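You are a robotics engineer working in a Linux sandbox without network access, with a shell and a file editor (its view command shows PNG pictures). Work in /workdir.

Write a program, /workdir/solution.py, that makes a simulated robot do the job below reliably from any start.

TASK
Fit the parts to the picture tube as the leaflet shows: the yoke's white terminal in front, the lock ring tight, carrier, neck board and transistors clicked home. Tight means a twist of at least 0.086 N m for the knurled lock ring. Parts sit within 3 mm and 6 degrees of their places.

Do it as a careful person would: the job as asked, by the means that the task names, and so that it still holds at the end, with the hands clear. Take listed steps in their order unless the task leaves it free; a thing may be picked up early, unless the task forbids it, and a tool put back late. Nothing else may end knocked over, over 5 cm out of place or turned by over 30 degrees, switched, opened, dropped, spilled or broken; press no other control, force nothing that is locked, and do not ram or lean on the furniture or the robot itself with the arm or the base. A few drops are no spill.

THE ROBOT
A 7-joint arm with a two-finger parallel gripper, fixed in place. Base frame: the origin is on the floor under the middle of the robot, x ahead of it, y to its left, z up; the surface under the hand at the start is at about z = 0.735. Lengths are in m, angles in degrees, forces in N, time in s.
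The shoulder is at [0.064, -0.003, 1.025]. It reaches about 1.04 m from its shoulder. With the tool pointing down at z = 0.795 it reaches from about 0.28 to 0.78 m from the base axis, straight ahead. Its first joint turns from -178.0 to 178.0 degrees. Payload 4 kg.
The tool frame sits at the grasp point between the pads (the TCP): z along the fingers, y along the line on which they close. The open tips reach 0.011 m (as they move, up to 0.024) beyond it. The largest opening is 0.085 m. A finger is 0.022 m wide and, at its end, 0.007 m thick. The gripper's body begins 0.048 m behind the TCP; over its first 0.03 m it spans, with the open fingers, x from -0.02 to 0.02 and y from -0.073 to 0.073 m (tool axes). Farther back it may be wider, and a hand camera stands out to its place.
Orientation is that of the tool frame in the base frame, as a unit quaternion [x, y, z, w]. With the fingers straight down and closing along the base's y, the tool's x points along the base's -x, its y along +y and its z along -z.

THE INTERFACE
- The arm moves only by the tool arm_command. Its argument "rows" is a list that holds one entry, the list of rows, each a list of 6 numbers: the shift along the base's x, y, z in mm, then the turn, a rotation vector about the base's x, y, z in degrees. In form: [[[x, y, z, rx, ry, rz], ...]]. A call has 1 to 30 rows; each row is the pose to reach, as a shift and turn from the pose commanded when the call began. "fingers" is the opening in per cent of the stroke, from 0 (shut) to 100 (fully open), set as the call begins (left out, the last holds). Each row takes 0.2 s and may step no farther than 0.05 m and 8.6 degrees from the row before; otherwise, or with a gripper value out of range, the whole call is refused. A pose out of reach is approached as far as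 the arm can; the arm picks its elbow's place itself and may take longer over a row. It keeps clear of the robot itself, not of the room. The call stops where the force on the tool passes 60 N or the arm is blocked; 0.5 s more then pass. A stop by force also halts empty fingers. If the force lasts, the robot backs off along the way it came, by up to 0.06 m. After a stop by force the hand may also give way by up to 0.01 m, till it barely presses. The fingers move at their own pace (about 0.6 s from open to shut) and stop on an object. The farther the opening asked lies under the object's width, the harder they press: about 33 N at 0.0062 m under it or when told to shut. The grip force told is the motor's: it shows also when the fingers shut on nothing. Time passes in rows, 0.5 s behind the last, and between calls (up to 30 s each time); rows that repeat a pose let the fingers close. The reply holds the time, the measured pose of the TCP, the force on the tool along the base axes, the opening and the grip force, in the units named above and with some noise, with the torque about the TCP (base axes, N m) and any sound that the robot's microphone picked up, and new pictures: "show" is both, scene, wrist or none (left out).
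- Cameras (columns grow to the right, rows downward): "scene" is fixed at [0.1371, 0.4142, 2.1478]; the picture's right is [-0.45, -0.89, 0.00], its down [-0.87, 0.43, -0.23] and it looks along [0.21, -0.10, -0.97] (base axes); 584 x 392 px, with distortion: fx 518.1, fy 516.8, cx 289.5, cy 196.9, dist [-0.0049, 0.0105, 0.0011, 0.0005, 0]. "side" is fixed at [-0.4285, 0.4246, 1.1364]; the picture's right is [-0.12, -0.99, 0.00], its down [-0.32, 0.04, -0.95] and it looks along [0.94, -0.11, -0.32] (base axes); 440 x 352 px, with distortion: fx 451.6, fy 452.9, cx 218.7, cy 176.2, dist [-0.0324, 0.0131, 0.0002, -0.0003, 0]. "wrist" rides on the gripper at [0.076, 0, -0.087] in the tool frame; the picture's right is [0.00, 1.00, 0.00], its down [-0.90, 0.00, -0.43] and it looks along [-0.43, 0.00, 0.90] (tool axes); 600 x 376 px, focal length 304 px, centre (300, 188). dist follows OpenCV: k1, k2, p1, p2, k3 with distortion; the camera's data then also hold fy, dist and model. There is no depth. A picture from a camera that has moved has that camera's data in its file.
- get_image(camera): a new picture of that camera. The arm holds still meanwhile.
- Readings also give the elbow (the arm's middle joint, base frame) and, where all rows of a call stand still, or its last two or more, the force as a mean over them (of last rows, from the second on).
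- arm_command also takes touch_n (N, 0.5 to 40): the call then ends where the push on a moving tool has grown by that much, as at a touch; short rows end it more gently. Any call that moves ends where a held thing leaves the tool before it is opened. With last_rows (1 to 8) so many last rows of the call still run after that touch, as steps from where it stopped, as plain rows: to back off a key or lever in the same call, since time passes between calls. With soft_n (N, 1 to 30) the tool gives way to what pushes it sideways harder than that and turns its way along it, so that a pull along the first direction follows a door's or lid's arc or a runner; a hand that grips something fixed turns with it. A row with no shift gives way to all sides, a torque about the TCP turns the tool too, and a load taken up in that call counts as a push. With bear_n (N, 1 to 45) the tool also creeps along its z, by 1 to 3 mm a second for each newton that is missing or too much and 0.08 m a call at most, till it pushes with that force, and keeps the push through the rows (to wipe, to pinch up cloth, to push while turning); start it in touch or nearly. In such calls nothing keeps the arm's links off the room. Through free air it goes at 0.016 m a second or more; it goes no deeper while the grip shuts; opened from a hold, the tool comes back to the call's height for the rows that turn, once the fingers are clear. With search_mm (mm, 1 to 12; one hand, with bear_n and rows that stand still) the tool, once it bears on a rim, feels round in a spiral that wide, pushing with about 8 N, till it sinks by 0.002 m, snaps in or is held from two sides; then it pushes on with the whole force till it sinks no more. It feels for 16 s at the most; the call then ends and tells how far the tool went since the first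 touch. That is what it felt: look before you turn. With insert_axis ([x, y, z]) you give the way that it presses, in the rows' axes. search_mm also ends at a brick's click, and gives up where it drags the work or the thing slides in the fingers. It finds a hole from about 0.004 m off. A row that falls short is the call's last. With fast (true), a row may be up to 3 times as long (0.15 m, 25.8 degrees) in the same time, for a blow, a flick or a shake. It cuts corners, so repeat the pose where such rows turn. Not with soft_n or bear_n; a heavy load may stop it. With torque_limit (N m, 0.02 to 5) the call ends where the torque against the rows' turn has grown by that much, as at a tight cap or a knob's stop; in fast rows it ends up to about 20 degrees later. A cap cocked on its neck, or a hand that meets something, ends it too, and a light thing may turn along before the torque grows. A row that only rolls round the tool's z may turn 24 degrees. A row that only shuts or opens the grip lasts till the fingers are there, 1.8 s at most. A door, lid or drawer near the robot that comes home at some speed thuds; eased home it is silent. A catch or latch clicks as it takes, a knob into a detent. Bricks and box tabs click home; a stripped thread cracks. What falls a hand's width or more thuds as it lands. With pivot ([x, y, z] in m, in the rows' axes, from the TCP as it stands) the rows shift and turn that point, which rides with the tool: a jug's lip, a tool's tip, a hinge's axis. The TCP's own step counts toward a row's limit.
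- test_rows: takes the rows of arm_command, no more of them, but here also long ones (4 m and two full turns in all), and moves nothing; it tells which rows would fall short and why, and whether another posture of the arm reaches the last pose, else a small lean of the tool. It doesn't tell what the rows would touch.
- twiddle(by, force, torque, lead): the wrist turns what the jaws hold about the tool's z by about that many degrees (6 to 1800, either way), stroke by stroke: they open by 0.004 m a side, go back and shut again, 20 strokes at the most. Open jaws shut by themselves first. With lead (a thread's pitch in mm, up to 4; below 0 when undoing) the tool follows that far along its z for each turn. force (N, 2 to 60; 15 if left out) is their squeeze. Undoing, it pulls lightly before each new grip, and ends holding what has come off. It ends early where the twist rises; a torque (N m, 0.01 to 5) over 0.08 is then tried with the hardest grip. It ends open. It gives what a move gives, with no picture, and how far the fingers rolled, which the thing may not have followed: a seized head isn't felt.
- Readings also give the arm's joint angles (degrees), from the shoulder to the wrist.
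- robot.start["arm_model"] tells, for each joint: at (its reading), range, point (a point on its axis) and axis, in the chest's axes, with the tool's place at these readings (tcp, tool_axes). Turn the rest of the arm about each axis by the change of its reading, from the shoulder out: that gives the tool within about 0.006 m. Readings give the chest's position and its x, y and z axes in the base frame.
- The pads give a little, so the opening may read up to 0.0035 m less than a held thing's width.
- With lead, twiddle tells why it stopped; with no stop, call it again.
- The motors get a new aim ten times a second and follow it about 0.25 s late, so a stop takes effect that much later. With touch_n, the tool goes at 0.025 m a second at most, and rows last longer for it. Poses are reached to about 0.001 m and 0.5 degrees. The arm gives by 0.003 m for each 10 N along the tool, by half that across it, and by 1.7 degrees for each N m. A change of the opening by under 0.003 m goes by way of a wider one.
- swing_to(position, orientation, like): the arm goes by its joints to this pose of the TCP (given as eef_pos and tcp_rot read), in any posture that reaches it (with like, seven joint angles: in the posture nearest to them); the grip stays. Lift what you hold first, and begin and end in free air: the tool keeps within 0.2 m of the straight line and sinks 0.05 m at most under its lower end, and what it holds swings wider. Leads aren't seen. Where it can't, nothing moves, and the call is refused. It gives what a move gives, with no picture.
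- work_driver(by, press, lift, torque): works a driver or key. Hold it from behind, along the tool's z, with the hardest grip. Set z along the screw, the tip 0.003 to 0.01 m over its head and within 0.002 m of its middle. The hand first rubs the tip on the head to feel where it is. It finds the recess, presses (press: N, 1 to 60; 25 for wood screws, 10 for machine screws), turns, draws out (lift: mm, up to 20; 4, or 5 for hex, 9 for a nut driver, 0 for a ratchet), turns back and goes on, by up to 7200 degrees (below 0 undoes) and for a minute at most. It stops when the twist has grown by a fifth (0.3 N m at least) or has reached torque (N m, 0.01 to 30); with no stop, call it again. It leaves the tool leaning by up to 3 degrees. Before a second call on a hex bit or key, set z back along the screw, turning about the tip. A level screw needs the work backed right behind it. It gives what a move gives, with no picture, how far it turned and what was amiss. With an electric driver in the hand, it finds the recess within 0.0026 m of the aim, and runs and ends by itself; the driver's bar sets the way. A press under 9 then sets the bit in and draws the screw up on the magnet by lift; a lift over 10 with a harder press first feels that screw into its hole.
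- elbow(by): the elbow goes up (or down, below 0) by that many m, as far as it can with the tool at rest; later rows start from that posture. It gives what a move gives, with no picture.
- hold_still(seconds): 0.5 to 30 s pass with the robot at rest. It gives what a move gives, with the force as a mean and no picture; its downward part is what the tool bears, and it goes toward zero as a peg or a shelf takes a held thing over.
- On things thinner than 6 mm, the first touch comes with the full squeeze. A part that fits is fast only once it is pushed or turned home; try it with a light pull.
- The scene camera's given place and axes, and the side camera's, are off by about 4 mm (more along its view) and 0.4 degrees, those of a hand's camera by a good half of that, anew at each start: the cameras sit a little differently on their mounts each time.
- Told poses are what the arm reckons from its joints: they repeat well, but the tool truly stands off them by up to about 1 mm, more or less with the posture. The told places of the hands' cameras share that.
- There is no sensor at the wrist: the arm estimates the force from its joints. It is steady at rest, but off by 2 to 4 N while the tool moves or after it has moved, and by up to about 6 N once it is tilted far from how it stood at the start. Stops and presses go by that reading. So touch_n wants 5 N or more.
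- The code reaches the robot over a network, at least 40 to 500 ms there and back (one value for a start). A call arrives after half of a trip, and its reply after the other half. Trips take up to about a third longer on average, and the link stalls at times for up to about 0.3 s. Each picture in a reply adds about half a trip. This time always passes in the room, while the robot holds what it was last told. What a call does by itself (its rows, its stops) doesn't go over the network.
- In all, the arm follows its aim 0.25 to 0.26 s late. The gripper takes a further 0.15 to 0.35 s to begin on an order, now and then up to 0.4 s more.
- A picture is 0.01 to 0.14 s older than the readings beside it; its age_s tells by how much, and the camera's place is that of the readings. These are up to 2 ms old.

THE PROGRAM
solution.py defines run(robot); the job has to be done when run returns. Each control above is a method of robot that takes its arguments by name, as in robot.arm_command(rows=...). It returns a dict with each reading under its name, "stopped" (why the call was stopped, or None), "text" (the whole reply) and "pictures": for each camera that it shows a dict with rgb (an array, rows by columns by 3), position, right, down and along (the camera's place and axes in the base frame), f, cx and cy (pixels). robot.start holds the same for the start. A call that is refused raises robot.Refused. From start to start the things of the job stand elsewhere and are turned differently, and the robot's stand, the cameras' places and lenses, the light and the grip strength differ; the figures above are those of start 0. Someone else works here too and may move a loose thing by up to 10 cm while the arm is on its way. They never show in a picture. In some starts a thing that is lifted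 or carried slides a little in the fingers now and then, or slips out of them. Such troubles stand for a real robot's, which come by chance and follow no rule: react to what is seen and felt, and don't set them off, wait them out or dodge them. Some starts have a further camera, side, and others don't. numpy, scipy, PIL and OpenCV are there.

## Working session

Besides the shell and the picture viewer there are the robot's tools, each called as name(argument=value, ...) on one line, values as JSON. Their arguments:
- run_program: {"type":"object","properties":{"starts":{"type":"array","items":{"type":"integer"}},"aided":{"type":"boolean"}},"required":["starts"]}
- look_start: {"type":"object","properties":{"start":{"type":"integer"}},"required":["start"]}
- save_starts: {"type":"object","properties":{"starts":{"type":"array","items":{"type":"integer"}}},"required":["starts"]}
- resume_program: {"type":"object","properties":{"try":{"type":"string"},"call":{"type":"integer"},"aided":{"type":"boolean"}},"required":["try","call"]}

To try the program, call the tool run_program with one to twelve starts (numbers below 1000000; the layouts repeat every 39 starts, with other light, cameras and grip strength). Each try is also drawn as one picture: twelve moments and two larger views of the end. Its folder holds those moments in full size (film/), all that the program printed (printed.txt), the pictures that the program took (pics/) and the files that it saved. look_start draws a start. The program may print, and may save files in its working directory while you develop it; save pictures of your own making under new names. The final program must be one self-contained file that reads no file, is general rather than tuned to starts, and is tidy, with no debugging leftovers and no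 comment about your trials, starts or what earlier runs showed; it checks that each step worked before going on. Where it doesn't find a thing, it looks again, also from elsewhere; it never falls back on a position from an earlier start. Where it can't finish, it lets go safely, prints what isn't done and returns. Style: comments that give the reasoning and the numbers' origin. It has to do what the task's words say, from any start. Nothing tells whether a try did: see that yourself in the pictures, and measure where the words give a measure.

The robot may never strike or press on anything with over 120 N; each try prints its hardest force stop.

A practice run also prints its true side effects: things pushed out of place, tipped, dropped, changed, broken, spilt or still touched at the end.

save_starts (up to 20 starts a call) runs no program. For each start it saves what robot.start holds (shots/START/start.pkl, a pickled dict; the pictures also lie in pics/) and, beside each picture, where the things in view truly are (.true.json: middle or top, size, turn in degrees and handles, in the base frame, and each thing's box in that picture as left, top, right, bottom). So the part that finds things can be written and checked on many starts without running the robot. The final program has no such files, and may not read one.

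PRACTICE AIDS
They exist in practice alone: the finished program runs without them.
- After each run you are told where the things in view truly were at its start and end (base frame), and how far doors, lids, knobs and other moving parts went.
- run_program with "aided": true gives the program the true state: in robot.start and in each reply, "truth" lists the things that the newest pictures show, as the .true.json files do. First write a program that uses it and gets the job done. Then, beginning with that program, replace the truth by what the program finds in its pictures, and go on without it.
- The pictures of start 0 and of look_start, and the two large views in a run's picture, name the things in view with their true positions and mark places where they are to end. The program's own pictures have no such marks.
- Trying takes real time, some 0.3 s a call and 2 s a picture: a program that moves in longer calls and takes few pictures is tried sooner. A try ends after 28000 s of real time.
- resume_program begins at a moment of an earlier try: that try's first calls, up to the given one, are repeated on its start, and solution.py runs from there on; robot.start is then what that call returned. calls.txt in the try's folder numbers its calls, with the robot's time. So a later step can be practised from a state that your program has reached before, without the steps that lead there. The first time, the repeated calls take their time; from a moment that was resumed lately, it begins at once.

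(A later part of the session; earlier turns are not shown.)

```bash
cd /workdir; cat src/30_vision.py
```

```text
# ------------------------------------------------------------------------------------------ vision

LIKELY = 0.22  # the least merit taken for a part; one in plain view gets 0.5 to 0.85, a blurred one less
FAINT = 4.0  # the slope, in levels a pixel, at which an edge stands out from the grain of a picture

# Hue as log(red / green) and log(blue / green) with grey at 0, then the range of log brightness.  All are
# taken relative to the mat in the same camera, which cancels the light's and the camera's cast.
COLOURS = {"mat": (-0.14, 0.15, -1.2, 0.3), "cradle": (-0.25, -0.15, -1.8, -0.2), "glass": (0, 0, -1.6, 0),
           "black": (0.04, -0.02, -3, -0.7), "white": (0, 0, -0.9, 1), "cream": (0.02, -0.07, -1.4, 1),
           "metal": (0.04, -0.04, -1.5, 1), "copper": (0.43, -0.33, -2, -0.6), "board": (0.3, -0.47, -1.6, 0),
           "orange": (0.45, -0.6, -1.8, 0.1), "red": (0.92, -0.07, -2.2, 0), "green": (-0.5, -0.5, -2.4, -0.2),
           "blue": (-0.28, 0.62, -2.2, 0)}


def fingertip(opening):
    """How far the fingertips reach beyond the TCP; the linkage draws them back as it opens."""
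    return np.interp(opening, [0, 12, 28, 42, 52, 66, 85], [24.1, 24.3, 23.9, 22.6, 20.6, 17.7, 11.3])


def lookup(image, pixels):
    """The image's values at any array of pixels, interpolated; 0 outside."""
    flat = np.asarray(pixels, np.float32).reshape(-1, 2)
    padded = np.resize(flat, (len(flat) // 512 + 1, 512, 2))
    values = cv2.remap(image, padded, None, cv2.INTER_LINEAR).reshape(-1, *image.shape[2:])
    return values[:len(flat)].reshape(*np.shape(pixels)[:-1], *image.shape[2:])


class Lens:
    """What is learnt about the wrist camera: how it sits off its told place, and its colour cast."""

    def __init__(self):
        self.offset = np.eye(4)
        self.mat_colour = np.array([105.0, 120, 135])


class View:
    """One picture of the wrist camera."""

    def __init__(self, picture, tool, opening, lens):
        self.rgb, self.focal = picture["rgb"], picture["f"]
        self.centre = np.array([picture["cx"], picture["cy"]]) - 0.5  # pixel middles lie at half numbers
        axes = np.stack([picture["right"], picture["down"], picture["along"]], 1)
        self.told = pose(np.array(picture["position"]) * 1000, Rotation.from_matrix(axes).as_rotvec(degrees=True))
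        self.tool, self.opening, self.lens = tool, opening, lens
        self.maps = {}

    @property
    def camera(self):
        return self.told @ self.lens.offset

    def pixels(self, points):
        camera = self.camera
        local = (points - camera[:3, 3]) @ camera[:3, :3]
        return local[..., :2] / np.maximum(local[..., 2:], 1) * self.focal + self.centre

    def on_level(self, pixels, height):
        """Where the rays through these pixels meet a level plane."""
        camera = self.camera
        rays = np.insert((pixels - self.centre) / self.focal, 2, 1, axis=-1) @ camera[:3, :3].T
        return camera[:3, 3] + rays * (height - camera[2, 3]) / np.minimum(rays[..., 2:], -1e-3)

    def eye(self, place):
        return moved(inv(place), self.camera[:3, 3])

    @cached_property
    def smooth(self):
        # The root evens out the contrast of edges in light and in shade.
        return cv2.GaussianBlur(16 * np.sqrt(self.rgb.astype(np.float32) + 4), (0, 0), 0.7)

    @cached_property
    def tones(self):
        """Each pixel's hue and brightness, in the measure of COLOURS."""
        logs = np.log((cv2.GaussianBlur(self.rgb, (0, 0), 0.7) + 10.0) / (self.lens.mat_colour + 10))
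        return np.dstack([logs[..., ::2] - logs[..., 1:2] + COLOURS["mat"][:2], logs.mean(2)])

    @cached_property
    def fingers(self):
        """A mask of the fingers, their links and the picture's margin."""
        mask = np.ones(self.rgb.shape[:2], np.uint8)
        mask[3:-3, 3:-3] = 0
        half, tip = self.opening / 2, fingertip(self.opening)
        for side in (1, -1):
            pad = grid([-11.5, 11.5], [half - 1, half + 8], [tip + 1, tip - 38])
            links = np.concatenate([grid([-14, 14], [half - 1, half + 20], [tip - 36]), grid([-20, 20], [8, 73], [-48])])
            back = grid([-11.5, 11.5], [half + 8, half + 15], [tip - 22, tip - 38])
            for corners in (np.concatenate([pad, back]), links):
                pixels = self.pixels(moved(self.tool, corners * [1, side, 1]))
                cv2.fillConvexPoly(mask, cv2.convexHull(np.round(pixels).astype(np.int32)), 1)
        return 1 - mask.astype(np.float32)

    @cached_property
    def slopes(self):
        """At each pixel the cosine and sine of twice the slope's direction, faded where there is no clear edge."""
        dx, dy = (cv2.Sobel(self.smooth, -1, *order) / 8 for order in ((1, 0), (0, 1)))
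        xx, yy, xy = (cv2.GaussianBlur((a * b).sum(2), (0, 0), 0.6) for a, b in ((dx, dx), (dy, dy), (dx, dy)))
        return np.dstack([xx - yy, 2 * xy]) / (xx + yy + FAINT ** 2)[..., None]

    def grain(self, pixels, normals, blur):
        """From 1 where a clear edge runs across the normal to -1 where one runs along it."""
        if blur not in self.maps:
            self.maps[blur] = cv2.GaussianBlur(self.slopes, (0, 0), blur + 0.01)
        x, y = normals.T
        return (lookup(self.maps[blur], pixels) * np.stack([x * x - y * y, 2 * x * y], 1)).sum(-1)

    def likeness(self, colour):
        """A map of how well each pixel suits a colour (0 to 1); shade and gloss change its strength, not its hue."""
        if colour not in self.maps:
            *hue, darkest, brightest = COLOURS[colour]
            hue, chroma, light = np.array(hue), self.tones[..., :2], self.tones[..., 2]
            strength = np.clip(chroma @ hue / (hue @ hue + 1e-6), 0.6, 1.5)
            off = norm(chroma - strength[..., None] * hue, axis=2) / (0.1 + 0.1 * norm(hue))
            beyond = np.maximum(np.maximum(darkest - light, light - brightest), 0) / 0.2
            suits = np.exp(-(off ** 2 + beyond ** 2) / 2).astype(np.float32)
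            if colour != "mat":  # the mat is half way to blue and to grey: what suits it better counts less
                suits *= np.minimum(suits / (self.likeness("mat") + 1e-3), 1) ** 2
            self.maps[colour] = suits
        return self.maps[colour]

    def shows(self, points, others=()):
        """Which points are in the picture and hidden neither by the hand nor by other (shape, place) pairs."""
        pixels = self.pixels(points)
        inside = ((pixels > 3) & (pixels < np.array(self.rgb.shape[1::-1]) - 4)).all(-1)
        local = moved(inv(self.tool), points)
        # The camera looks in between the pads, so they never hide what lies between them.
        between = (np.abs(local[:, 1]) < self.opening / 2 + 0.5) & (local[:, 2] > -15) & (local[:, 0] > -35)
        seen = inside & (between | (lookup(self.fingers, pixels) > 0.5))
        for shape, place in others:
            eye = self.eye(place)
            rays = moved(inv(place), points) - eye
            seen &= shape.cast(eye, unit(rays))[0] > norm(rays, axis=1) - 0.3
        return seen

    def outline(self, shape, place, others=()):
        """The shape's visible edge points (in its own frame), their weights and the edges' normals in the picture."""
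        points, directions, weights = shape.outline(self.eye(place))
        seen = self.shows(moved(place, points), others)
        points, directions = points[seen], directions[seen]
        run = self.pixels(moved(place, points + directions)) - self.pixels(moved(place, points - directions))
        # Points crowd where an edge is seen end-on or several line up.  So each is weighed by the length that it
        # stands for, and a patch of the picture as wide as their spacing holds a weight of 1.5 at most.
        scale = self.focal / norm(self.eye(place) - shape.middle)
        weights = weights[seen] * np.minimum(norm(run, axis=1) / (2 * scale), 1)
        patch = np.unique(np.round(self.pixels(moved(place, points)) / (scale * shape.spacing)) @ [1, 1e4], return_inverse=True)[1]
        return points, weights / np.maximum(np.bincount(patch, weights)[patch] / 1.5, 1), unit(run)[:, ::-1] * [1, -1]

    def nearest_edges(self, pixels, normals, reach):
        """How far along each normal the nearest clear edge lies, and how clear it is (0 to 1)."""
        offsets = steps(reach + 1, 0.5)
        line = pixels[:, None] + offsets[:, None] * normals[:, None]
        along = normals[:, None, ::-1] * [1, -1]
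        profile = sum(lookup(self.smooth, line + k * along) for k in (-1, 0, 1)) / 3
        slope, offsets = norm(profile[:, 2:] - profile[:, :-2], axis=2), offsets[2:-2]
        before, here, after = slope[:, :-2], slope[:, 1:-1], slope[:, 2:]
        clear = here ** 2 / (here ** 2 + FAINT ** 2) * ((here >= before) & (here > after))
        best = np.arange(len(pixels)), (clear * here ** 0.25 * np.exp(-(offsets / reach) ** 2)).argmax(1)
        top = 0.25 * (before - after)[best] / np.minimum((before - 2 * here + after)[best], -1e-6)
        return offsets[best[1]] + np.clip(top, -0.25, 0.25), clear[best]


def solve(misses, spread, start):
    """Robust least squares: misses(x) gives (pixel misses, weights, scale); x is drawn to 0 within its spread."""
    x = start.copy()
    nudges = np.eye(len(x)) * 0.01
    for _ in range(3):
        miss, weight, scale = misses(x)
        slopes = np.stack([(misses(x + nudge)[0] - miss) / 0.01 for nudge in nudges], 1)
        # Neighbouring edge points err together, so each counts as if it were good to about 1 px.
        weighted = slopes.T * (weight / (1 + (miss / scale) ** 2) ** 2)
        x -= np.linalg.solve(weighted @ slopes + np.diag(spread ** -2.0), weighted @ miss + x / spread ** 2)
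    return x


def fit(views, shape, start, spread, others=(), reaches=(3, 2, 1.5, 1.5), loose_lens=False):
    """The place near start at which the shape's edges fall on the views' edges.

    spread tells how far it may shift (x, y, z) and turn (x, y, z) in its own frame.  With loose_lens the
    camera's offset is fitted too, within 4 mm and 0.5 degrees: twice what its told place is off by.
    """
    lens, first = views[0].lens, views[0].lens.offset
    spread = np.array([*spread, *([4, 4, 4, 0.5, 0.5, 0.5] if loose_lens else [])], float)
    pivot, x = pose(shape.middle), np.zeros(len(spread))

    def place_at(x):
        if loose_lens:
            lens.offset = first @ pose(x[6:9], x[9:])
        return start @ pivot @ pose(x[:3], x[3:6]) @ inv(pivot)

    for reach in reaches:
        place, matches, weights = place_at(x), [], []
        for view in views:
            points, weight, normals = view.outline(shape, place, others)
            pixels = view.pixels(moved(place, points))
            off, clear = view.nearest_edges(pixels, normals, reach)
            matches.append((view, points, pixels + off[:, None] * normals, normals))
            weights.append(weight * clear)

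        def misses(x):
            place = place_at(x)
            miss = [((view.pixels(moved(place, points)) - target) * normals).sum(1)
                    for view, points, target, normals in matches]
            return np.concatenate(miss), np.concatenate(weights), 0.6 * reach

        x = solve(misses, spread, x)
    return place_at(x)


def support(views, shape, place, others=()):
    """The weight of the shape's edge points that meet an edge in the views, and the weight of all that show."""
    met = shown = 0
    for view in views:
        points, weights, normals = view.outline(shape, place, others)
        pixels = view.pixels(moved(place, points))
        off, clear = view.nearest_edges(pixels, normals, 1.5)
        met += weights @ (np.exp(-(off / 0.9) ** 2) * np.sqrt(clear * np.maximum(view.grain(pixels, normals, 0), 0)))
        shown += weights.sum()
    return met, shown


def tint(view, shape, place, shifts, others=()):
    """How well the picture's colours suit the shape (0 to 1), for each shift of its place."""
    points, colours = shape.patches(view.eye(place))
    points = moved(place, points)
    seen = view.shows(points, others)
    shares = [lookup(view.likeness(colour), view.pixels(points[seen & (colours == colour)][:40] + shifts[:, None])).mean(1)
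              for colour in sorted(set(colours[seen]))]
    return np.mean(shares, 0) if shares else np.zeros(len(shifts))


def merit(views, shape, place, others=()):
    """How sure it is (0 to 1) that the shape is at this place: it needs both its edges and its colours."""
    met, shown = support(views, shape, place, others)
    colour = np.mean([tint(view, shape, place, np.zeros((1, 3)), others)[0] for view in views])
    # The 10 keeps a sliver that shows beside a finger from passing for the whole part.
    return met / (shown + 10) * min(0.1 + 1.5 * colour, 1)


def scan(view, shape, seeds, shifts, step, others=()):
    """Tries every seed pose at every shift (a grid with this step); gives each seed's best place, best first."""
    found = []
    for seed in seeds:
        points, weights, normals = view.outline(shape, seed, others)
        if len(points) < 12:
            continue
        some = slice(None, None, len(points) // 200 + 1)
        blur = round(0.4 * step * view.focal / norm(view.eye(seed) - shape.middle))
        edges = view.grain(view.pixels(moved(seed, points[some]) + shifts[:, None]), normals[some], blur)
        score = edges @ weights[some] / (weights[some].sum() + 10) + 0.3 * tint(view, shape, seed, shifts, others)
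        found.append((score.max(), pose(shifts[score.argmax()]) @ seed))
    return [place for _, place in sorted(found, key=lambda entry: -entry[0])]


def best_fit(views, shape, starts, spread, others=()):
    """Fits from each start; gives the best place and its merit."""
    places = [fit(views, shape, start, spread, others) for start in starts]
    return max(((place, merit(views, shape, place, others)) for place in places),
               key=lambda entry: entry[1], default=(None, 0))


def calibrate(views, tube):
    """Finds the camera's offset and gives the tube's place, from views of it between which the hand has turned.

    Each view alone has the tube displaced by that offset, which turns with the hand while the tube stays.
    """
    shifts = grid(steps(18, 1.5), steps(18, 1.5), [0])
    seen = [fit([view], TUBE, scan(view, TUBE, [tube], shifts, 1.5)[0], [3, 3, 5, 0.01, 0.01, 1], (), (5, 4, 3, 2)) for view in views]
    terms = np.vstack([np.hstack([np.eye(3, 2), -view.told[:3, :3]]) for view in views])
    x, y, *offset = np.linalg.lstsq(terms, np.concatenate([place[:3, 3] for place in seen]), rcond=None)[0]
    views[0].lens.offset = pose(offset)
    start = pose((x, y, 0), (0, 0, yaw_of(tube)))
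    return fit(views, TUBE, start, [3, 3, 0.01, 0.01, 0.01, 2], (), (4, 3, 2, 2, 1.5, 1.5), True)


def mark_of(view, shape, place, others):
    """The outline of what stands out from the shape's round body."""
    outline = view.outline(shape, place, others)
    return [values[shape.body.gap(outline[0]) > 0.3] for values in outline]


def best_turn(views, part, place, half, others):
    """Turns a marked part about its axis, by half at most, to where the views best bear out its mark.

    Gives that place, and its lead over any clearly different turn (a mark in plain view leads by 4 or more).
    """
    shape, sectors, fine = part.shape, steps(half, 12), np.arange(-6, 6)
    angles, evidence = sectors[:, None] + fine, np.zeros((len(sectors), len(fine)))
    turns = np.array([spin(angle)[:3, :3].T for angle in fine])
    for view, (k, sector) in product(views, enumerate(sectors)):
        turned = place @ spin(sector)
        points, weights, normals = mark_of(view, shape, turned, others)
        faces = shape.patches(view.eye(turned))[0]
        faces = faces[(shape.body.gap(faces) > 0.3) & view.shows(moved(turned, faces), others)]
        if len(points):
            pixels = view.pixels(moved(turned, points @ turns))
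            # An edge that a turn only slides along itself could as well be a rim of something else.
            telling = 0.3 + np.abs((unit(pixels[-1] - pixels[0]) * normals).sum(1))
            colour = lookup(view.likeness(shape.solids[-1].colour), view.pixels(moved(turned, faces @ turns))).mean(1) \
                if len(faces) else 1
            evidence[k] += view.grain(pixels, normals, 0.7) @ (weights * telling) * np.minimum(0.2 + 1.3 * colour, 1)
    evidence -= np.minimum(np.abs(angles) / 6, 2)  # where little shows, the turn that was expected wins
    best = angles.flat[evidence.argmax()]
    return place @ spin(best), evidence.max() - evidence[np.abs(wrap(angles - best, part.period)) > 12].max()


def sightings(view, part, possible):
    """The possible spots where edges in all of the part's colours come thickest, best first."""
    shape, (rows, columns) = part.shape, view.fingers.shape
    spots = view.on_level(grid(range(rows), range(columns))[:, ::-1], part.level + shape.middle[2]).reshape(rows, columns, 3)
    edges = norm(view.slopes, axis=2) * view.fingers * possible(spots)
    size = 0.3 * shape.size * view.focal / (view.camera[2, 3] - part.level)
    shares = [cv2.GaussianBlur(view.likeness(colour) * edges, (0, 0), size) for colour in {s.colour for s in shape.solids}]
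    density = np.prod(shares, 0) ** (1 / len(shares))
    peaks = (density == cv2.dilate(density, np.ones((int(4 * size),) * 2))) & (density > 0.005)
    return spots[peaks][np.argsort(-density[peaks])]


def attitudes(part, tilt):
    """The ways that the part can lie at this tilt, near enough to each other for a fit to take over."""
    if not tilt:
        return [spin(yaw) for yaw in (range(0, part.period, 15) if part.angular else [0])]
    sides = range(0, part.period, 90) if part.angular else [0]
    return [spin(way) @ pose(turn=(tilt, 0, 0)) @ spin(side) for side in sides
            for way in range(0, 360, 15 if part.angular or tilt > 45 else 30)]


def locate(views, part, guess, reach, tilts, others):
    """Looks for a loose part within reach of a guess at its place; gives its place and the merit of that.

    The last view is searched and all are fitted.  One view leaves height and tilt unsure, so a place other
    than upright on the part's own level has to earn its keep: its merit is docked.
    """
    view, shape, step = views[-1], part.shape, max(1.5, reach / 10)
    shifts, pixel = grid(steps(reach, step), steps(reach, step), [0]), view.pixels(moved(guess, shape.middle))

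    def starts(tilt, level=MAT):
        seeds = []
        for attitude in (spin(yaw_of(guess)) @ way for way in attitudes(part, tilt)):
            middle = moved(attitude, shape.middle)
            height = level + middle[2] - shape.foot(attitude) if tilt > 45 else level + shape.middle[2] * (not tilt)
            seeds.append(pose(view.on_level(pixel, height) - middle) @ attitude)
        rough = scan(view, shape, seeds, shifts, step, others)[:4 if tilt else 2]
        return scan(view, shape, rough, shifts / 5, step / 5, others) if reach > 15 else rough

    def consider(places, spread, docked):
        place, score = best_fit(views, shape, places, spread, others)
        if score > LIKELY and part.marked:
            turned, _ = best_turn(views, part, place, part.period / 2, others)
            place, score = best_fit(views, shape, [turned], spread, others)
        return place, score - docked

    upright, loose = part.spread(3, 0.3, 0.01, 5), part.spread(4, 5, 8, 8)
    options = [consider(starts(0, part.level), upright, 0)]
    place, score = options[0]
    if score > 0.6 or not tilts:
        return place, score
    if part.stands:
        levels = {BENCH, MAT, PEG_BOARD if part.holder else MAT} - {part.level}
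        options += [consider(starts(0, level), upright, 0.04 / len(views)) for level in levels]
    for places in [[guess] + [place] * (place is not None), *map(starts, tilts)]:
        options.append(consider(places, loose, 0.1 / len(views)))
    return max(options, key=lambda option: option[1])


def census(views, parts, tilts, others, possible):
    """Gives a place for each part found in the views; tilts(part) and possible(spots) tell where to look."""
    leads, finds = [], []
    for part, view in product({part.shape: part for part in parts}.values(), views):
        leads += [(rank, part, view, spot) for rank, spot in enumerate(sightings(view, part, possible)[:7])]

    def share_out(least):
        """Each part takes the best find of its shape that no better find has claimed the spot of."""
        places, spots = {}, []
        for score, shape, place in sorted(finds, key=lambda find: -find[0]):
            spot = moved(place, shape.middle)
            takers = [part for part in parts if part.shape is shape and part not in places]
            if takers and score > least and all(norm((spot - other)[:2]) > 22 for other in spots):
                places[takers[0]] = place
                spots.append(spot)
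        return places, spots

    # One ring-shaped part can pass for another up to a merit of 0.65, and more easily if it may be tilted.
    # So all that stand upright claim their spots first, and only the rest is looked for at a tilt.
    for tilted, enough in ((False, 0.7), (True, 0.42)):
        for _, part, view, spot in sorted(leads, key=lambda lead: lead[0]):
            places, spots = share_out(enough)
            if all(norm((spot - other)[:2]) > 25 for other in spots) \
                    and any(twin.shape is part.shape and twin not in places for twin in parts):
                place, score = locate([view], part, pose(spot - part.shape.middle), 30, tilts(part) if tilted else [], others)
                if score > LIKELY and possible(moved(place, part.shape.middle)):
                    finds.append((score, part.shape, place))
    return share_out(LIKELY)[0]


def find_mat(picture):
    """The mat's rough place from the overhead camera, and how clearly it stands out.

    The mat is the one large oblong that is bluer than the wood round it.
    """
    cell = 5
    span = steps(1000, cell)
    axes = np.stack([picture["right"], picture["down"], picture["along"]])
    local = (grid(span + 400, span, [MAT]) - np.array(picture["position"]) * 1000) @ axes.T
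    matrix = np.array([[picture["f"], 0, picture["cx"]], [0, picture.get("fy", picture["f"]), picture["cy"]], [0, 0, 1]])
    pixels = cv2.projectPoints(local, np.zeros(3), np.zeros(3), matrix, np.array(picture.get("dist", [0] * 5), float))[0]
    rgb = lookup(picture["rgb"].astype(np.float32), pixels.reshape(len(span), len(span), 2)) + 20
    blue = np.clip(np.log(rgb[..., 2] / rgb[..., 0]), -0.25, 0.25)
    sizes = [np.round(2 * MAT_SHAPE.high[1::-1] / cell).astype(int) + 12 * k for k in (-1, 0, 1)]
    best = (-np.inf,)
    for yaw in range(-90, 90, 2):
        level = cv2.warpAffine(blue, cv2.getRotationMatrix2D((len(span) // 2,) * 2, -yaw, 1), blue.shape)
        sums = np.diff([cv2.boxFilter(level, -1, tuple(size), normalize=False) for size in sizes], axis=0)
        inside, outside = sums / np.diff(np.prod(sizes, 1))[:, None, None]  # two bands along the mat's edge
        i, j = np.unravel_index((inside - outside).argmax(), blue.shape)
        best = max(best, (inside[i, j] - outside[i, j], yaw, span[i], span[j]))
    contrast, yaw, x, y = best
    place = pose((400, 0, 0), (0, 0, yaw)) @ pose((x, y, 0))
    return place @ spin(180 * (place[:2, 3] @ place[:2, 1] < 0)), contrast


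def find_leaflet(views, mat):
    """The middle of the leaflet's foot: the line behind the mat, 420 long, at which bare bench turns to white paper."""
    def contrast(foot, half):
        spots = moved(foot, grid(steps(half, 10), [-4, 4], [0]))
        white = np.max([lookup(view.likeness("white"), view.pixels(spots)) for view in views], 0)
        return white[1::2].sum() - white[::2].sum()

    lines = (mat @ pose((0, across, BENCH), (0, 0, yaw)) for across, yaw in product(range(210, 300, 2), steps(12, 1)))
    line = max(lines, key=lambda foot: contrast(foot, 400))
    return max((line @ pose((along, 0, 0)) for along in steps(250, 10)), key=lambda foot: contrast(foot, 210))
```

```bash
cd /workdir; cat src/dev.py; cat lg.sh; cat dv.py
```

```text
# ===== development only =====
import pickle, sys, time, builtins, traceback
np.set_printoptions(suppress=True,precision=1,linewidth=200)
REC=[]; LOG=open('log.txt','w'); J=[None]; T0=time.time()
DROP={}   # DROPS
class Abort(Exception): pass
def log(*a): print(f"{J[0].arm.reply['t']:6.1f}",*a,file=LOG,flush=True)
def _tpose(t):
    P=pose((*np.array(t['centre'][:2])*1000,t['foot_top_z'][0]*1000),(0,0,t['yaw']))
    if 'clamp' in t['name']: P=P@pose((-3.6,0,0))
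    if 'tube' in t['name']: P[2,3]=0
    return P
def _err(part,place):
    job=J[0]; T=[t for t in job.arm.reply.get('truth') or [] if all(w in t['name'] for w in part.name.split()) and (part.name!='yoke' or 'clamp' not in t['name'])]
    if not T or place is None or 'fix' not in SC: return ''
    t=min(T,key=lambda t:norm((_tpose(t)-place)[:3,3])); d=SC['fix']@_tpose(t)
    return f"ERR{(place-d)[:3,3]@job.tube[:3,:3]} y{wrap(yaw_of(inv(d)@place),part.period or 1):.1f} truetilt {t['tilt']}"
def _rel(place,to=None):
    if place is None: return None
    d=inv(J[0].tube if to is None else to)@place
    return f"{d[:3,3]} y{yaw_of(d):.1f} t{tilt_of(d):.1f}"
_view=Arm.view
def view(self):
    v=_view(self); job=J[0]; f=sys._getframe(1)
    if f.f_code.co_name=='look_from': f=f.f_back
    if f.f_code.co_name=='<listcomp>': f=f.f_back
    REC.append((f.f_code.co_name,self.reply['pictures']['wrist'],self.tool,self.opening,self.reply.get('truth'),self.lens.offset.copy(),self.lens.mat_colour.copy(),
      dict(n=len(job.fitted),tube=job.tube,held=job.held,width=job.width,place=job.places.get(job.parts[min(15,len(job.fitted))]),gripped=job.gripped)))
    return v
Arm.view=view
_note=Arm.note
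def note(self,reply,adrift):
    _note(self,reply,adrift)
    if J[0]:
        for l in reply['text'].split('\n'):
            if l.startswith(('heard','fingers rolled')) or 'out of reach' in l or 'first touch' in l: log('     >',l[:200])
        if reply['stopped']: log('     > STOP',reply['stopped'][:70].replace('stopped in ',''),'w',round(self.opening,1),'F',reply['ft_force'],'at',moved(inv(J[0].tube),self.tool[:3,3]))
        if reply['t']>2200 or time.time()-T0>1500: raise Abort('time')
Arm.note=note
def wrapm(cls,name,after):
    f=getattr(cls,name)
    def g(self,*a,**k):
        t=time.process_time(); r=f(self,*a,**k); SC['dt']=time.process_time()-t; after(self,r,*a,**k); return r
    setattr(cls,name,g)
SC={}
_bf=best_fit
def best_fit(views,shape,starts,spread,others=()):
    r=_bf(views,shape,starts,spread,others); SC.setdefault('s',[]).append(round(float(r[1]),2)); return r
def scores():
    return SC.pop('s',[])[-6:]
_loc=locate
def locate(views,part,guess,reach,*a):
    r=_loc(views,part,guess,reach,*a)
    if reach!=30: log(f'  locate#{len(REC)-1}',len(views),reach,_rel(r[0]),round(r[1],2),scores(),_err(part,r[0]))
    else: scores()
    return r
def _fix(s,r):
    if s.robot.start.get('truth'): SC['fix']=s.tube@inv(_tpose(s.robot.start['truth'][0]))
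    log('begun: mat',_rel(s.mat),'leaflet',_rel(s.leaflet,s.mat))
wrapm(Job,'begin',_fix)
_bt=best_turn
def best_turn(views,part,place,half,others):
    r=_bt(views,part,place,half,others)
    if sys._getframe(1).f_code.co_name!='consider': log('    turn',len(views),round(yaw_of(inv(place)@r[0])),'lead',round(r[1],1))
    return r
wrapm(Job,'take_stock',lambda s,r,*a:log('stock: missing',[p.name for p in s.parts[len(s.fitted):] if p not in s.places],f"{SC['dt']:.0f}s"))
wrapm(Job,'plan',lambda s,r,p,place:log('  plan',r and (f"c{r.cost:.0f} w{r.width} lean {lean_of(r.tool):.0f} roll {split(r.tool)[1]:.0f} inpart {_rel(r.tool@DOWN,place)}"),f"{SC['dt']:.1f}s"))
def _fetched(s,r,p):
    log('  fetched w',round(s.arm.opening,1),'J',np.round(s.arm.reply['joint angles']).astype(int))
    if p.name in DROP and DROP[p.name]:
        where,tilt=DROP[p.name].pop(0)
        s.travel(s.over(*where[:2],1030)); s.arm.move(s.over(*where,90,tilt)); s.arm.set_fingers(s.width+15); log('  DROPPED'); s.arm.set_fingers(0)
wrapm(Job,'fetch',_fetched)
wrapm(Job,'set_down',lambda s,r,p:log('  set down',_rel(s.places.get(p))))
wrapm(Arm,'swing',lambda s,r,p:log('  swing J',np.round(s.reply['joint angles']).astype(int)))
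_ih=Job.in_hand
def in_hand(s,view,p):
    old=s.held; r=_ih(s,view,p); d=inv(old)@s.held
    log(f'  in_hand#{len(REC)-1}',r,'change',(s.held-old)[:3,3],f'y{yaw_of(d):.1f} t{tilt_of(d):.1f}',scores(),_err(p,view.tool@s.held)); return r
Job.in_hand=in_hand
_tr=Job.track
def track(s,view,others=()):
    old=s.tube; scores(); _tr(s,view,others)
    sc=scores()
    if s.tube is not old or sc[-1]<0.5: log('    track',_rel(s.tube,old),sc)
Job.track=track
wrapm(Job,'inspect',lambda s,r,p,g:log(f'  inspect#{len(REC)-1}',r,_rel(s.places[p],s.seat(p)) if p in s.places else None,scores(),_err(p,s.places.get(p))))
_rl=Job.release
def release(s,p):
    log('  release at',s.held is not None and _rel(s.arm.tool@s.held,s.seat(p)) or '-','F',s.arm.reply['ft_force']); _rl(s,p)
Job.release=release
_in=Job.install
def install(s,p):
    log('==',p.name); SC['bad']=0; _in(s,p)
Job.install=install
_init=Job.__init__
def init(s,robot):
    _init(s,robot); J[0]=s
Job.__init__=init
_print=print
def print(*a,**k):
    _print(*a,**k)
    if 'file' not in k and J[0]:
        log('!!!!',*a); SC['bad']=SC.get('bad',0)+1
        if SC['bad']>4: raise Abort('setbacks')
_run=run
def run(robot):
    try: _run(robot)
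    except Abort as e: _print('ABORT',e)
    finally:
        log('end; real',round(time.time()-T0))
        pickle.dump((robot.start.get('truth'),J[0].mat,J[0].tube,REC),open('rec.pkl','wb'))
#!/bin/bash
# condensed log: only what is unusual
for d in "$@"; do echo "### $d"; python - $d <<'P'
import sys,re
L=open(f'/workdir/runs/{sys.argv[1]}/log.txt').read().split('\n'); cur=''
for l in L:
    l=re.sub(r'\s+',' ',l).replace('truetilt','T').replace('[ ','[').replace('stopped in row','row').replace('the force on the tool changed by as much as was ask','touch').strip()
    if '==' in l: cur=l; continue
    odd='!!!!' in l or 'False' in l or 'STOP' in l and 'twist' not in l or 'thud' in l or 'out of reach' in l or 'survey' in l and '[]' not in l or 'first touch' in l or 'None' in l
    m=re.search(r'ERR\[([^\]]*)\] y(\S+)',l)
    if m:
        e=[abs(float(x)) for x in m[1].split()]
        odd|=max(e[:2])>2.1 or e[2]>1.7 or abs(float(m[2]))>2.6
    m=re.search(r'change \[([^\]]*)\] y(\S+) t(\S+)',l)
    if m: odd|=max(abs(float(x)) for x in m[1].split())>2.4 or abs(float(m[2]))>4 or float(m[3])>4
    m=re.search(r'lean (\d+)',l)
    if m: odd|=int(m[1])>14
    if odd:
        if cur: print(cur); cur=''
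        print('  ',l[:150])
print('  end',L[-2][:30])
P
done
from final import *
import tools, json, glob, pickle, time
from tools import sheet, loadpic
np.set_printoptions(suppress=True,precision=2,linewidth=200)
def mount(n):
    s=tools.start(n); T=np.eye(4); T[:3,:3]=Rotation.from_quat(s['tcp_rot']).as_matrix(); T[:3,3]=np.array(s['eef_pos'])*1000
    return inv(T)@View(s['pictures']['wrist'],T,85,Lens()).told
def tubepose(n):
    o,R=tools.tube(n); return pose(o*1000,(0,0,np.degrees(np.arctan2(R[1,0],R[0,0]))))
def load(path,n,lens,opening=85):
    p=loadpic(path); v=View(p,None,opening,lens); v.tool=v.told@inv(mount(n)); return v
def overlay(v,shape,place,half=None,size=400,others=(),draw=True):
    c=v.pixels(moved(place,shape.middle))
    if half is None: half=np.abs(v.pixels(moved(place,shape.edges[0]))-c).max()*1.2+3
    k=size/2/half
    M=np.array([[k,0,size/2-k*c[0]],[0,k,size/2-k*c[1]]])
    im=cv2.warpAffine(v.rgb,M,(size,size),flags=cv2.INTER_CUBIC)
    im=(255*(im/255.)**0.75).astype(np.uint8)
    if draw:
        P,W,N=v.outline(shape,place,others)
        for p,w in zip(v.pixels(moved(place,P))*k+M[:,2],W):
            cv2.circle(im,(int(p[0]*8),int(p[1]*8)),9,(0,255,0) if w>0.52 else (0,255,255),-1,cv2.LINE_AA,3)
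    return im
def evid(views,shape,place):
    s=0;n=0
    for v in views:
        P,W,N=v.outline(shape,place)
        off,cl=v.nearest_edges(v.pixels(moved(place,P)),N,2.5)
        s+=(W*cl*(np.exp(-(off/0.6)**2)+0.5*np.exp(-(off/1.6)**2))).sum(); n+=W.sum()
    return s/n
def tune(make,prm,views,place,spread=[3,3,.01,.01,.01,2],rounds=(2.0,1.0,0.5)):
    prm=dict(prm)
    for r in rounds:
        for k in prm:
            c=prm[k]+np.linspace(-r,r,11)
            e=[evid(views,make(**{**prm,k:x}),place) for x in c]
            prm[k]=round(float(c[np.argmax(e)]),2)
        place=fit(views,make(**prm),place,spread)
    print(prm,round(max(e),3)); return make(**prm),place
def rec(run):
    truth,mat,tube,R=pickle.load(open(f'runs/{run}/rec.pkl','rb')); L=Lens()
    return truth,mat,tube,[View(r[1],r[2],r[3],L) for r in R],L
def tpose(t):
    P=pose((*np.array(t['centre'][:2])*1000,t['foot_top_z'][0]*1000),(0,0,t['yaw']))
    if 'clamp' in t['name']: P=P@pose((-3.6,0,0))
    if 'tube' in t['name']: P[2,3]=0
    return P
SH={'picture tube':TUBE,'deflection yoke':YOKE,'yoke clamp':CLAMP,'ring carrier':CARRIER,'white spacer ring':SPACER,'knurled lock ring':LOCK_RING,'neck board':BOARD}
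for c in ('red','black','blue'): SH[c+' magnet ring']=magnet_ring(c)
for c in ('red','green','blue'): SH[c+' gun transistor']=transistor(c)
def rec2(run):
    truth,mat,tube,R=pickle.load(open(f'runs/{run}/rec.pkl','rb'))[:4]; V=[]
    for r in R:
        L=Lens(); L.offset,L.mat_colour=r[5],r[6]; v=View(r[1],r[2],r[3],L); v.tag=r[0]; v.truth=r[4]; V.append(v)
    return truth,mat,tube,V
PARTS=leaflet()
def rec3(run):
    truth,mat,tube,R=pickle.load(open(f'runs/{run}/rec.pkl','rb'))[:4]; V=[]
    for r in R:
        L=Lens(); L.offset,L.mat_colour=r[5],r[6]; v=View(r[1],r[2],r[3],L); v.tag=r[0]; v.truth=r[4]; v.__dict__.update(r[7]); V.append(v)
        v.part=PARTS[min(v.n,15)]
        v.scenery=[(TUBE,v.tube)]+[(p.shape,v.tube@pose(p.seat if p.shape is not LOCK_RING else (0,0,922))) for p in PARTS[:v.n]]
    if truth:
        fix=V[min(5,len(V)-1)].tube@inv(tpose(truth[0]))
        for v in V: v.fix=fix
    return V
def true_place(v,part=None,near=None):
    part=part or v.part
    T=[t for t in v.truth or [] if all(w in t['name'] for w in part.name.split()) and (part.name!='yoke' or 'clamp' not in t['name'])]
    if not T: return None,None
    near=v.tool if near is None else near
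    t=min(T,key=lambda t:norm((tpose(t)-near)[:3,3])); return v.fix@tpose(t),t
```

```bash
cd /workdir; tail -40 runs/024_start45/log.txt | cut -c1-190; echo; tail -22 runs/024_start49/log.txt | cut -c1-190
```

```text
 908.6   locate#76 2 6 [271.7 -58.2 750.4] y-102.5 t88.0 0.52 [0.18, 0.57, 0.27, 0.42] 
 908.6   plan c117 w14 lean 28 roll -73 inpart [ 0.  22.5 33.7] y90.0 t60.0 0.3s
 915.8   locate#77 1 10 [271.3 -58.3 751.8] y-101.8 t93.4 0.49 [0.32, 0.59, 0.47, 0.59] 
 915.8   locate#77 3 6 [271.5 -58.2 750.4] y-102.3 t88.6 0.54 [0.2, 0.58, 0.38, 0.57] 
 915.8   plan c116 w14 lean 29 roll -73 inpart [ 0.  22.5 33.7] y90.0 t60.0 0.5s
 934.9   fetched w 14.3 J [ 50  50  31  95   9  36 -94]
 935.9   in_hand#78 True change [ 1.2 -0.6 -0.2] y-0.1 t0.8 [0.58, 0.59] 
 943.9   release at [ 230.1  -52.6 -203.5] y-100.2 t88.6 F [-1.5, 0.3, 5.8]
 946.9   set down [252.1 -58.6 751.7] y-100.2 t88.6
 946.9 !!!! blue transistor: it needs a new grip
 946.9   plan c76 w14 lean 37 roll 107 inpart [ 0.  21.  35.6] y-90.0 t52.0 0.3s
 954.8   locate#79 1 10 [252.5 -58.6 751.1] y-100.7 t89.6 0.55 [0.21, 0.65, 0.31, 0.64] 
 962.7   locate#80 2 6 [252.5 -58.4 751.8] y-100.7 t90.5 0.55 [0.21, 0.6, 0.32, 0.59] 
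 962.7   plan c117 w14 lean 2 roll -71 inpart [ 0.  20.2 23. ] y98.9 t90.0 0.4s
 966.9   locate#81 1 10 [252.1 -58.4 751.7] y-100.7 t92.8 0.43 [0.24, 0.52, 0.38, 0.53] 
 966.9   locate#81 3 6 [252.5 -58.3 752.1] y-100.7 t90.8 0.54 [0.21, 0.57, 0.31, 0.57] 
 966.9   plan c116 w14 lean 1 roll -72 inpart [ 0.  20.2 23. ] y110.5 t90.0 0.4s
 983.4   fetched w 14.1 J [ 28  46  19  90 -19  45 -56]
 984.4   in_hand#82 True change [-0.1 -1.3 -0.2] y0.2 t0.4 [0.58, 0.58] 
 992.5   release at [ 229.8  -52.3 -202.7] y-100.1 t90.7 F [-0.9, 0.4, 4.7]
 995.7   set down [251.8 -58.3 752.2] y-100.1 t90.7
 995.7 !!!! blue transistor: it needs a new grip
 995.7   plan c116 w14 lean 1 roll -71 inpart [ 0.  20.2 23. ] y104.1 t90.0 0.4s
 997.7   locate#83 1 10 [251.6 -57.9 750.5] y-99.8 t92.6 0.43 [0.19, 0.53, 0.39, 0.53] 
1008.6   locate#84 2 6 [252.  -58.  751.5] y-99.2 t91.7 0.57 [0.15, 0.62, 0.32, 0.52] 
1008.6   plan None 0.4s
1029.3 stock: missing [] 5s
1029.3   plan c5 w12 lean 0 roll 106 inpart [ 0.   0.  36.3] y-0.0 t0.0 0.0s
1040.8   locate#88 1 10 [251.5 -57.8 751.5] y-100.0 t89.2 0.54 [0.29, 0.35, 0.42, 0.64] 
1053.1   locate#89 2 6 [251.6 -57.7 751.5] y-99.9 t90.3 0.53 [0.21, 0.58, 0.39, 0.58] 
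1053.1   plan c116 w14 lean 0 roll -71 inpart [ 0.  20.3 23. ] y100.8 t90.0 0.4s
1057.9   locate#90 1 10 [251.8 -58.  750.7] y-99.9 t91.5 0.43 [0.24, 0.53, 0.41, 0.53] 
1057.9   locate#90 3 6 [251.8 -57.9 751.3] y-100.0 t90.6 0.53 [0.21, 0.56, 0.37, 0.56] 
1057.9   plan c115 w14 lean 1 roll -71 inpart [ 0.  20.2 23. ] y78.6 t90.0 0.4s
1077.2   fetched w 14.1 J [ 48  59  61  90 -56  64 -29]
1078.2   in_hand#91 True change [ 0.1 -1.3 -0.1] y-0.1 t0.3 [0.55, 0.55] 
1086.4   release at [ 210.   -52.  -203.6] y-98.4 t90.5 F [0.7, -0.1, 2.4]
1089.6   set down [232. -58. 752.] y-98.4 t90.5
1089.6 !!!! blue transistor: it needs a new grip
1089.6 end; real 1171

 519.3   plan c0 w42 lean 0 roll 30 inpart [ 0.   0.  24.6] y-0.0 t0.0 0.0s
 533.1   fetched w 41.1 J [-32  51  -5  76   5  54  26]
 537.3   in_hand#56 True change [-0.2  0.3 -0.1] y-0.0 t0.5 [0.51, 0.52] ERR[ 0.2 -0.4  0.4] y-0.0 truetilt 0
 545.8   release at [ 0.2 -0.4  5.8] y89.9 t0.2 F [-2.2, -1.7, 3.3]
 550.0   inspect#57 True [-0. -0.  6.] y-0.0 t0.0 [0.27, 0.72] ERR[-0.2  0.2  0. ] y0.1 truetilt 0
 583.1      > fingers rolled: 360.0
 616.1      > fingers rolled: 360.0
 649.1      > fingers rolled: 360.0
 661.3      > fingers rolled: 11.0
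 661.3      > STOP the twist at the wrist rose to the torque asked for w 60.1 F [-2.8, -1.3, 1.2] at [ -0.2   1.3 950. ]
 661.3   release at - F [-2.8, -1.3, 1.2]
 668.4      > out of reach, approached as far as the arm can: row 9 (row 9: joint 6, 7 at its end (1 is at the shoulder); short by 0.001 m and 6.0 degrees)
 668.4 !!!! lock ring: a pose was out of reach
 669.4      > out of reach, approached as far as the arm can: row 2 (row 2: joint 6, 7 at its end (1 is at the shoulder); short by 0.001 m and 6.0 degrees)
 669.4 !!!! lock ring: a pose was out of reach
 670.4      > out of reach, approached as far as the arm can: row 2 (row 2: joint 6, 7 at its end (1 is at the shoulder); short by 0.001 m and 6.0 degrees)
 670.4 !!!! lock ring: a pose was out of reach
 671.5      > out of reach, approached as far as the arm can: row 2 (row 2: joint 6, 7 at its end (1 is at the shoulder); short by 0.001 m and 6.0 degrees)
 671.5 !!!! lock ring: a pose was out of reach
 672.5      > out of reach, approached as far as the arm can: row 2 (row 2: joint 6, 7 at its end (1 is at the shoulder); short by 0.001 m and 6.0 degrees)
 672.5 !!!! lock ring: a pose was out of reach
 672.5 end; real 813
```

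```bash
cd /workdir; grep -n -A45 "== neck board" runs/024_start75/log.txt | cut -c1-190
```

```text
161: 678.7 == neck board
162- 678.7   plan c13 w52 lean 10 roll -49 inpart [-3.6 -0.  26.2] y-0.0 t10.0 0.0s
163- 684.9   locate#60 1 10 [364.1  44.9 745.8] y0.0 t0.0 0.76 [0.76] ERR[-0.7 -0.4 -0.2] y0.0 truetilt 0
164- 684.9   plan c7 w52 lean 10 roll -49 inpart [-3.6 -0.  26.2] y0.0 t10.0 0.0s
165- 694.2   fetched w 52.1 J [  9  72  11  29  -3  73 -51]
166- 696.5      > STOP row 9: the held thing left the tool; the commanded pose is  w 0.0 F [0.5, 2.3, -0.1] at [ 329.2   44.2 1031.2]
167- 696.5 !!!! neck board: stopped in row 9: the held thing left the tool; the commanded pose is now the measured one
168- 696.5   release at - F [0.5, 2.3, -0.1]
169- 714.5 stock: missing [] 15s
170- 714.5   plan c17 w52 lean 15 roll 126 inpart [-5.3  0.  26.7] y180.0 t15.0 0.0s
171- 736.7   locate#64 1 10 [370.4  41.5 746. ] y-5.7 t0.0 0.68 [0.68] ERR[-1.5  0.5  0. ] y0.3 truetilt 0
172- 736.7   plan c11 w52 lean 15 roll 126 inpart [-5.3  0.  26.7] y180.0 t15.0 0.0s
173- 751.7   fetched w 52.1 J [ 17  70  31  36 -17  68 127]
174- 756.2   in_hand#65 True change [-0.4 -1.5  0.5] y-0.0 t0.8 [0.56, 0.57] ERR[-0.7 -0.   1.4] y-0.2 truetilt 1
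175- 756.2     track [-1.1 -0.9 -0. ] y-0.1 t0.0 [0.65]
176- 758.7   in_hand#66 True change [-0.  -0.4  0.3] y-0.0 t0.7 [0.61, 0.61] ERR[-0.2  0.4  0.2] y-0.3 truetilt 1
177- 761.5   in_hand#67 True change [-0.1  0.2  0. ] y-0.0 t0.0 [0.61, 0.61] ERR[-0.   0.7  0.1] y-0.3 truetilt 0
178- 761.5     track [-1.7  0.7 -0. ] y0.0 t0.0 [0.74]
179- 770.5      > STOP row 11: the force on the tool changed by as much as was ask w 52.1 F [-2.6, 1.1, 0.6] at [ -6.8   0.9 977.9]
180- 775.4      > the tool went since the first touch: [0.0021, -0.0017, -0.0089]
181- 775.4      > heard: snap
182- 775.4      > STOP row 3: it sank and bears again, or is held from two sides;  w 52.1 F [-2.6, -1.4, 0.4] at [ -4.2   1.3 968.9]
183- 775.4   release at [ 2.6  0.  -0.1] y-0.2 t0.3 F [-2.6, -1.4, 0.4]
184- 783.7     track [ 2.4  0.8 -0. ] y0.1 t0.0 [0.78]
185- 787.5   inspect#69 False [ 0.1 -0.7  0.2] y-0.2 t0.1 [0.73, 0.73] ERR[-0.3 -0.   0.2] y-0.2 truetilt 0
186- 787.5 !!!! neck board: it does not sit right
187- 793.7   swing J [25 22 -7 72  2 85 14]
188- 793.7   plan c6 w52 lean 0 roll -76 inpart [ 0.   0.  24.6] y0.0 t0.0 0.0s
189- 808.5   fetched w 52.1 J [ 37  33  11  76  -6  72 -71]
190- 809.6   in_hand#70 True change [-0.1  1.6 -0.4] y-0.5 t0.4 [0.66, 0.67] ERR[-0.4 -0.1  0.6] y-0.3 truetilt 0
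191- 809.6     track [ 0.5 -0.7  0. ] y-0.1 t0.0 [0.85]
192- 817.6   in_hand#71 True change [ 0.1  0.1 -0.2] y-0.0 t0.2 [0.66, 0.67] ERR[-0.3 -0.   0.8] y-0.2 truetilt 0
193- 820.3   in_hand#72 True change [ 0.1 -0.  -0.1] y0.0 t0.1 [0.67, 0.67] ERR[-0.3 -0.   0.8] y-0.2 truetilt 0
194- 823.1   in_hand#73 True change [ 0.  0. -0.] y0.0 t0.0 [0.67, 0.67] ERR[-0.2 -0.   0.8] y-0.2 truetilt 0
195- 831.4   in_hand#74 True change [ 0.1 -0.1 -0. ] y-0.1 t0.1 [0.67, 0.67] ERR[-0.2  0.2  0.7] y-0.1 truetilt 0
196- 834.0   in_hand#75 True change [-0.1  0.2  0. ] y0.0 t0.0 [0.66, 0.66] ERR[-0.2  0.1  0.7] y-0.1 truetilt 0
197- 836.7   in_hand#76 True change [-0. -0. -0.] y0.0 t0.0 [0.67, 0.67] ERR[-0.3  0.2  0.8] y-0.1 truetilt 0
198- 848.0      > heard: pop
199- 848.0   in_hand#77 False change [0. 0. 0.] y0.0 t0.0 [0.11, 0.22] ERR[  0.3   0.2 -11.3] y0.3 truetilt 1
200- 855.3   in_hand#78 True change [-3.2  0.7 -4.7] y0.7 t4.3 [0.11, 0.3] ERR[-0.1 -2.2 -6.3] y0.9 truetilt 1
201- 866.3      > STOP row 24: the force on the tool changed by as much as was ask w 51.7 F [-2.9, -1.4, 0.5] at [ 158.6 -155.3  766.9]
202- 866.3   release at [ 158.9 -158.9 -194.3] y52.0 t4.5 F [-2.9, -1.4, 0.5]
203- 869.9   set down None
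204- 869.9 !!!! neck board: it needs a new grip
205- 884.5 stock: missing [] 15s
206- 884.5   plan c3 w52 lean 0 roll 1 inpart [ 0.   0.  24.6] y0.0 t0.0 0.0s
```

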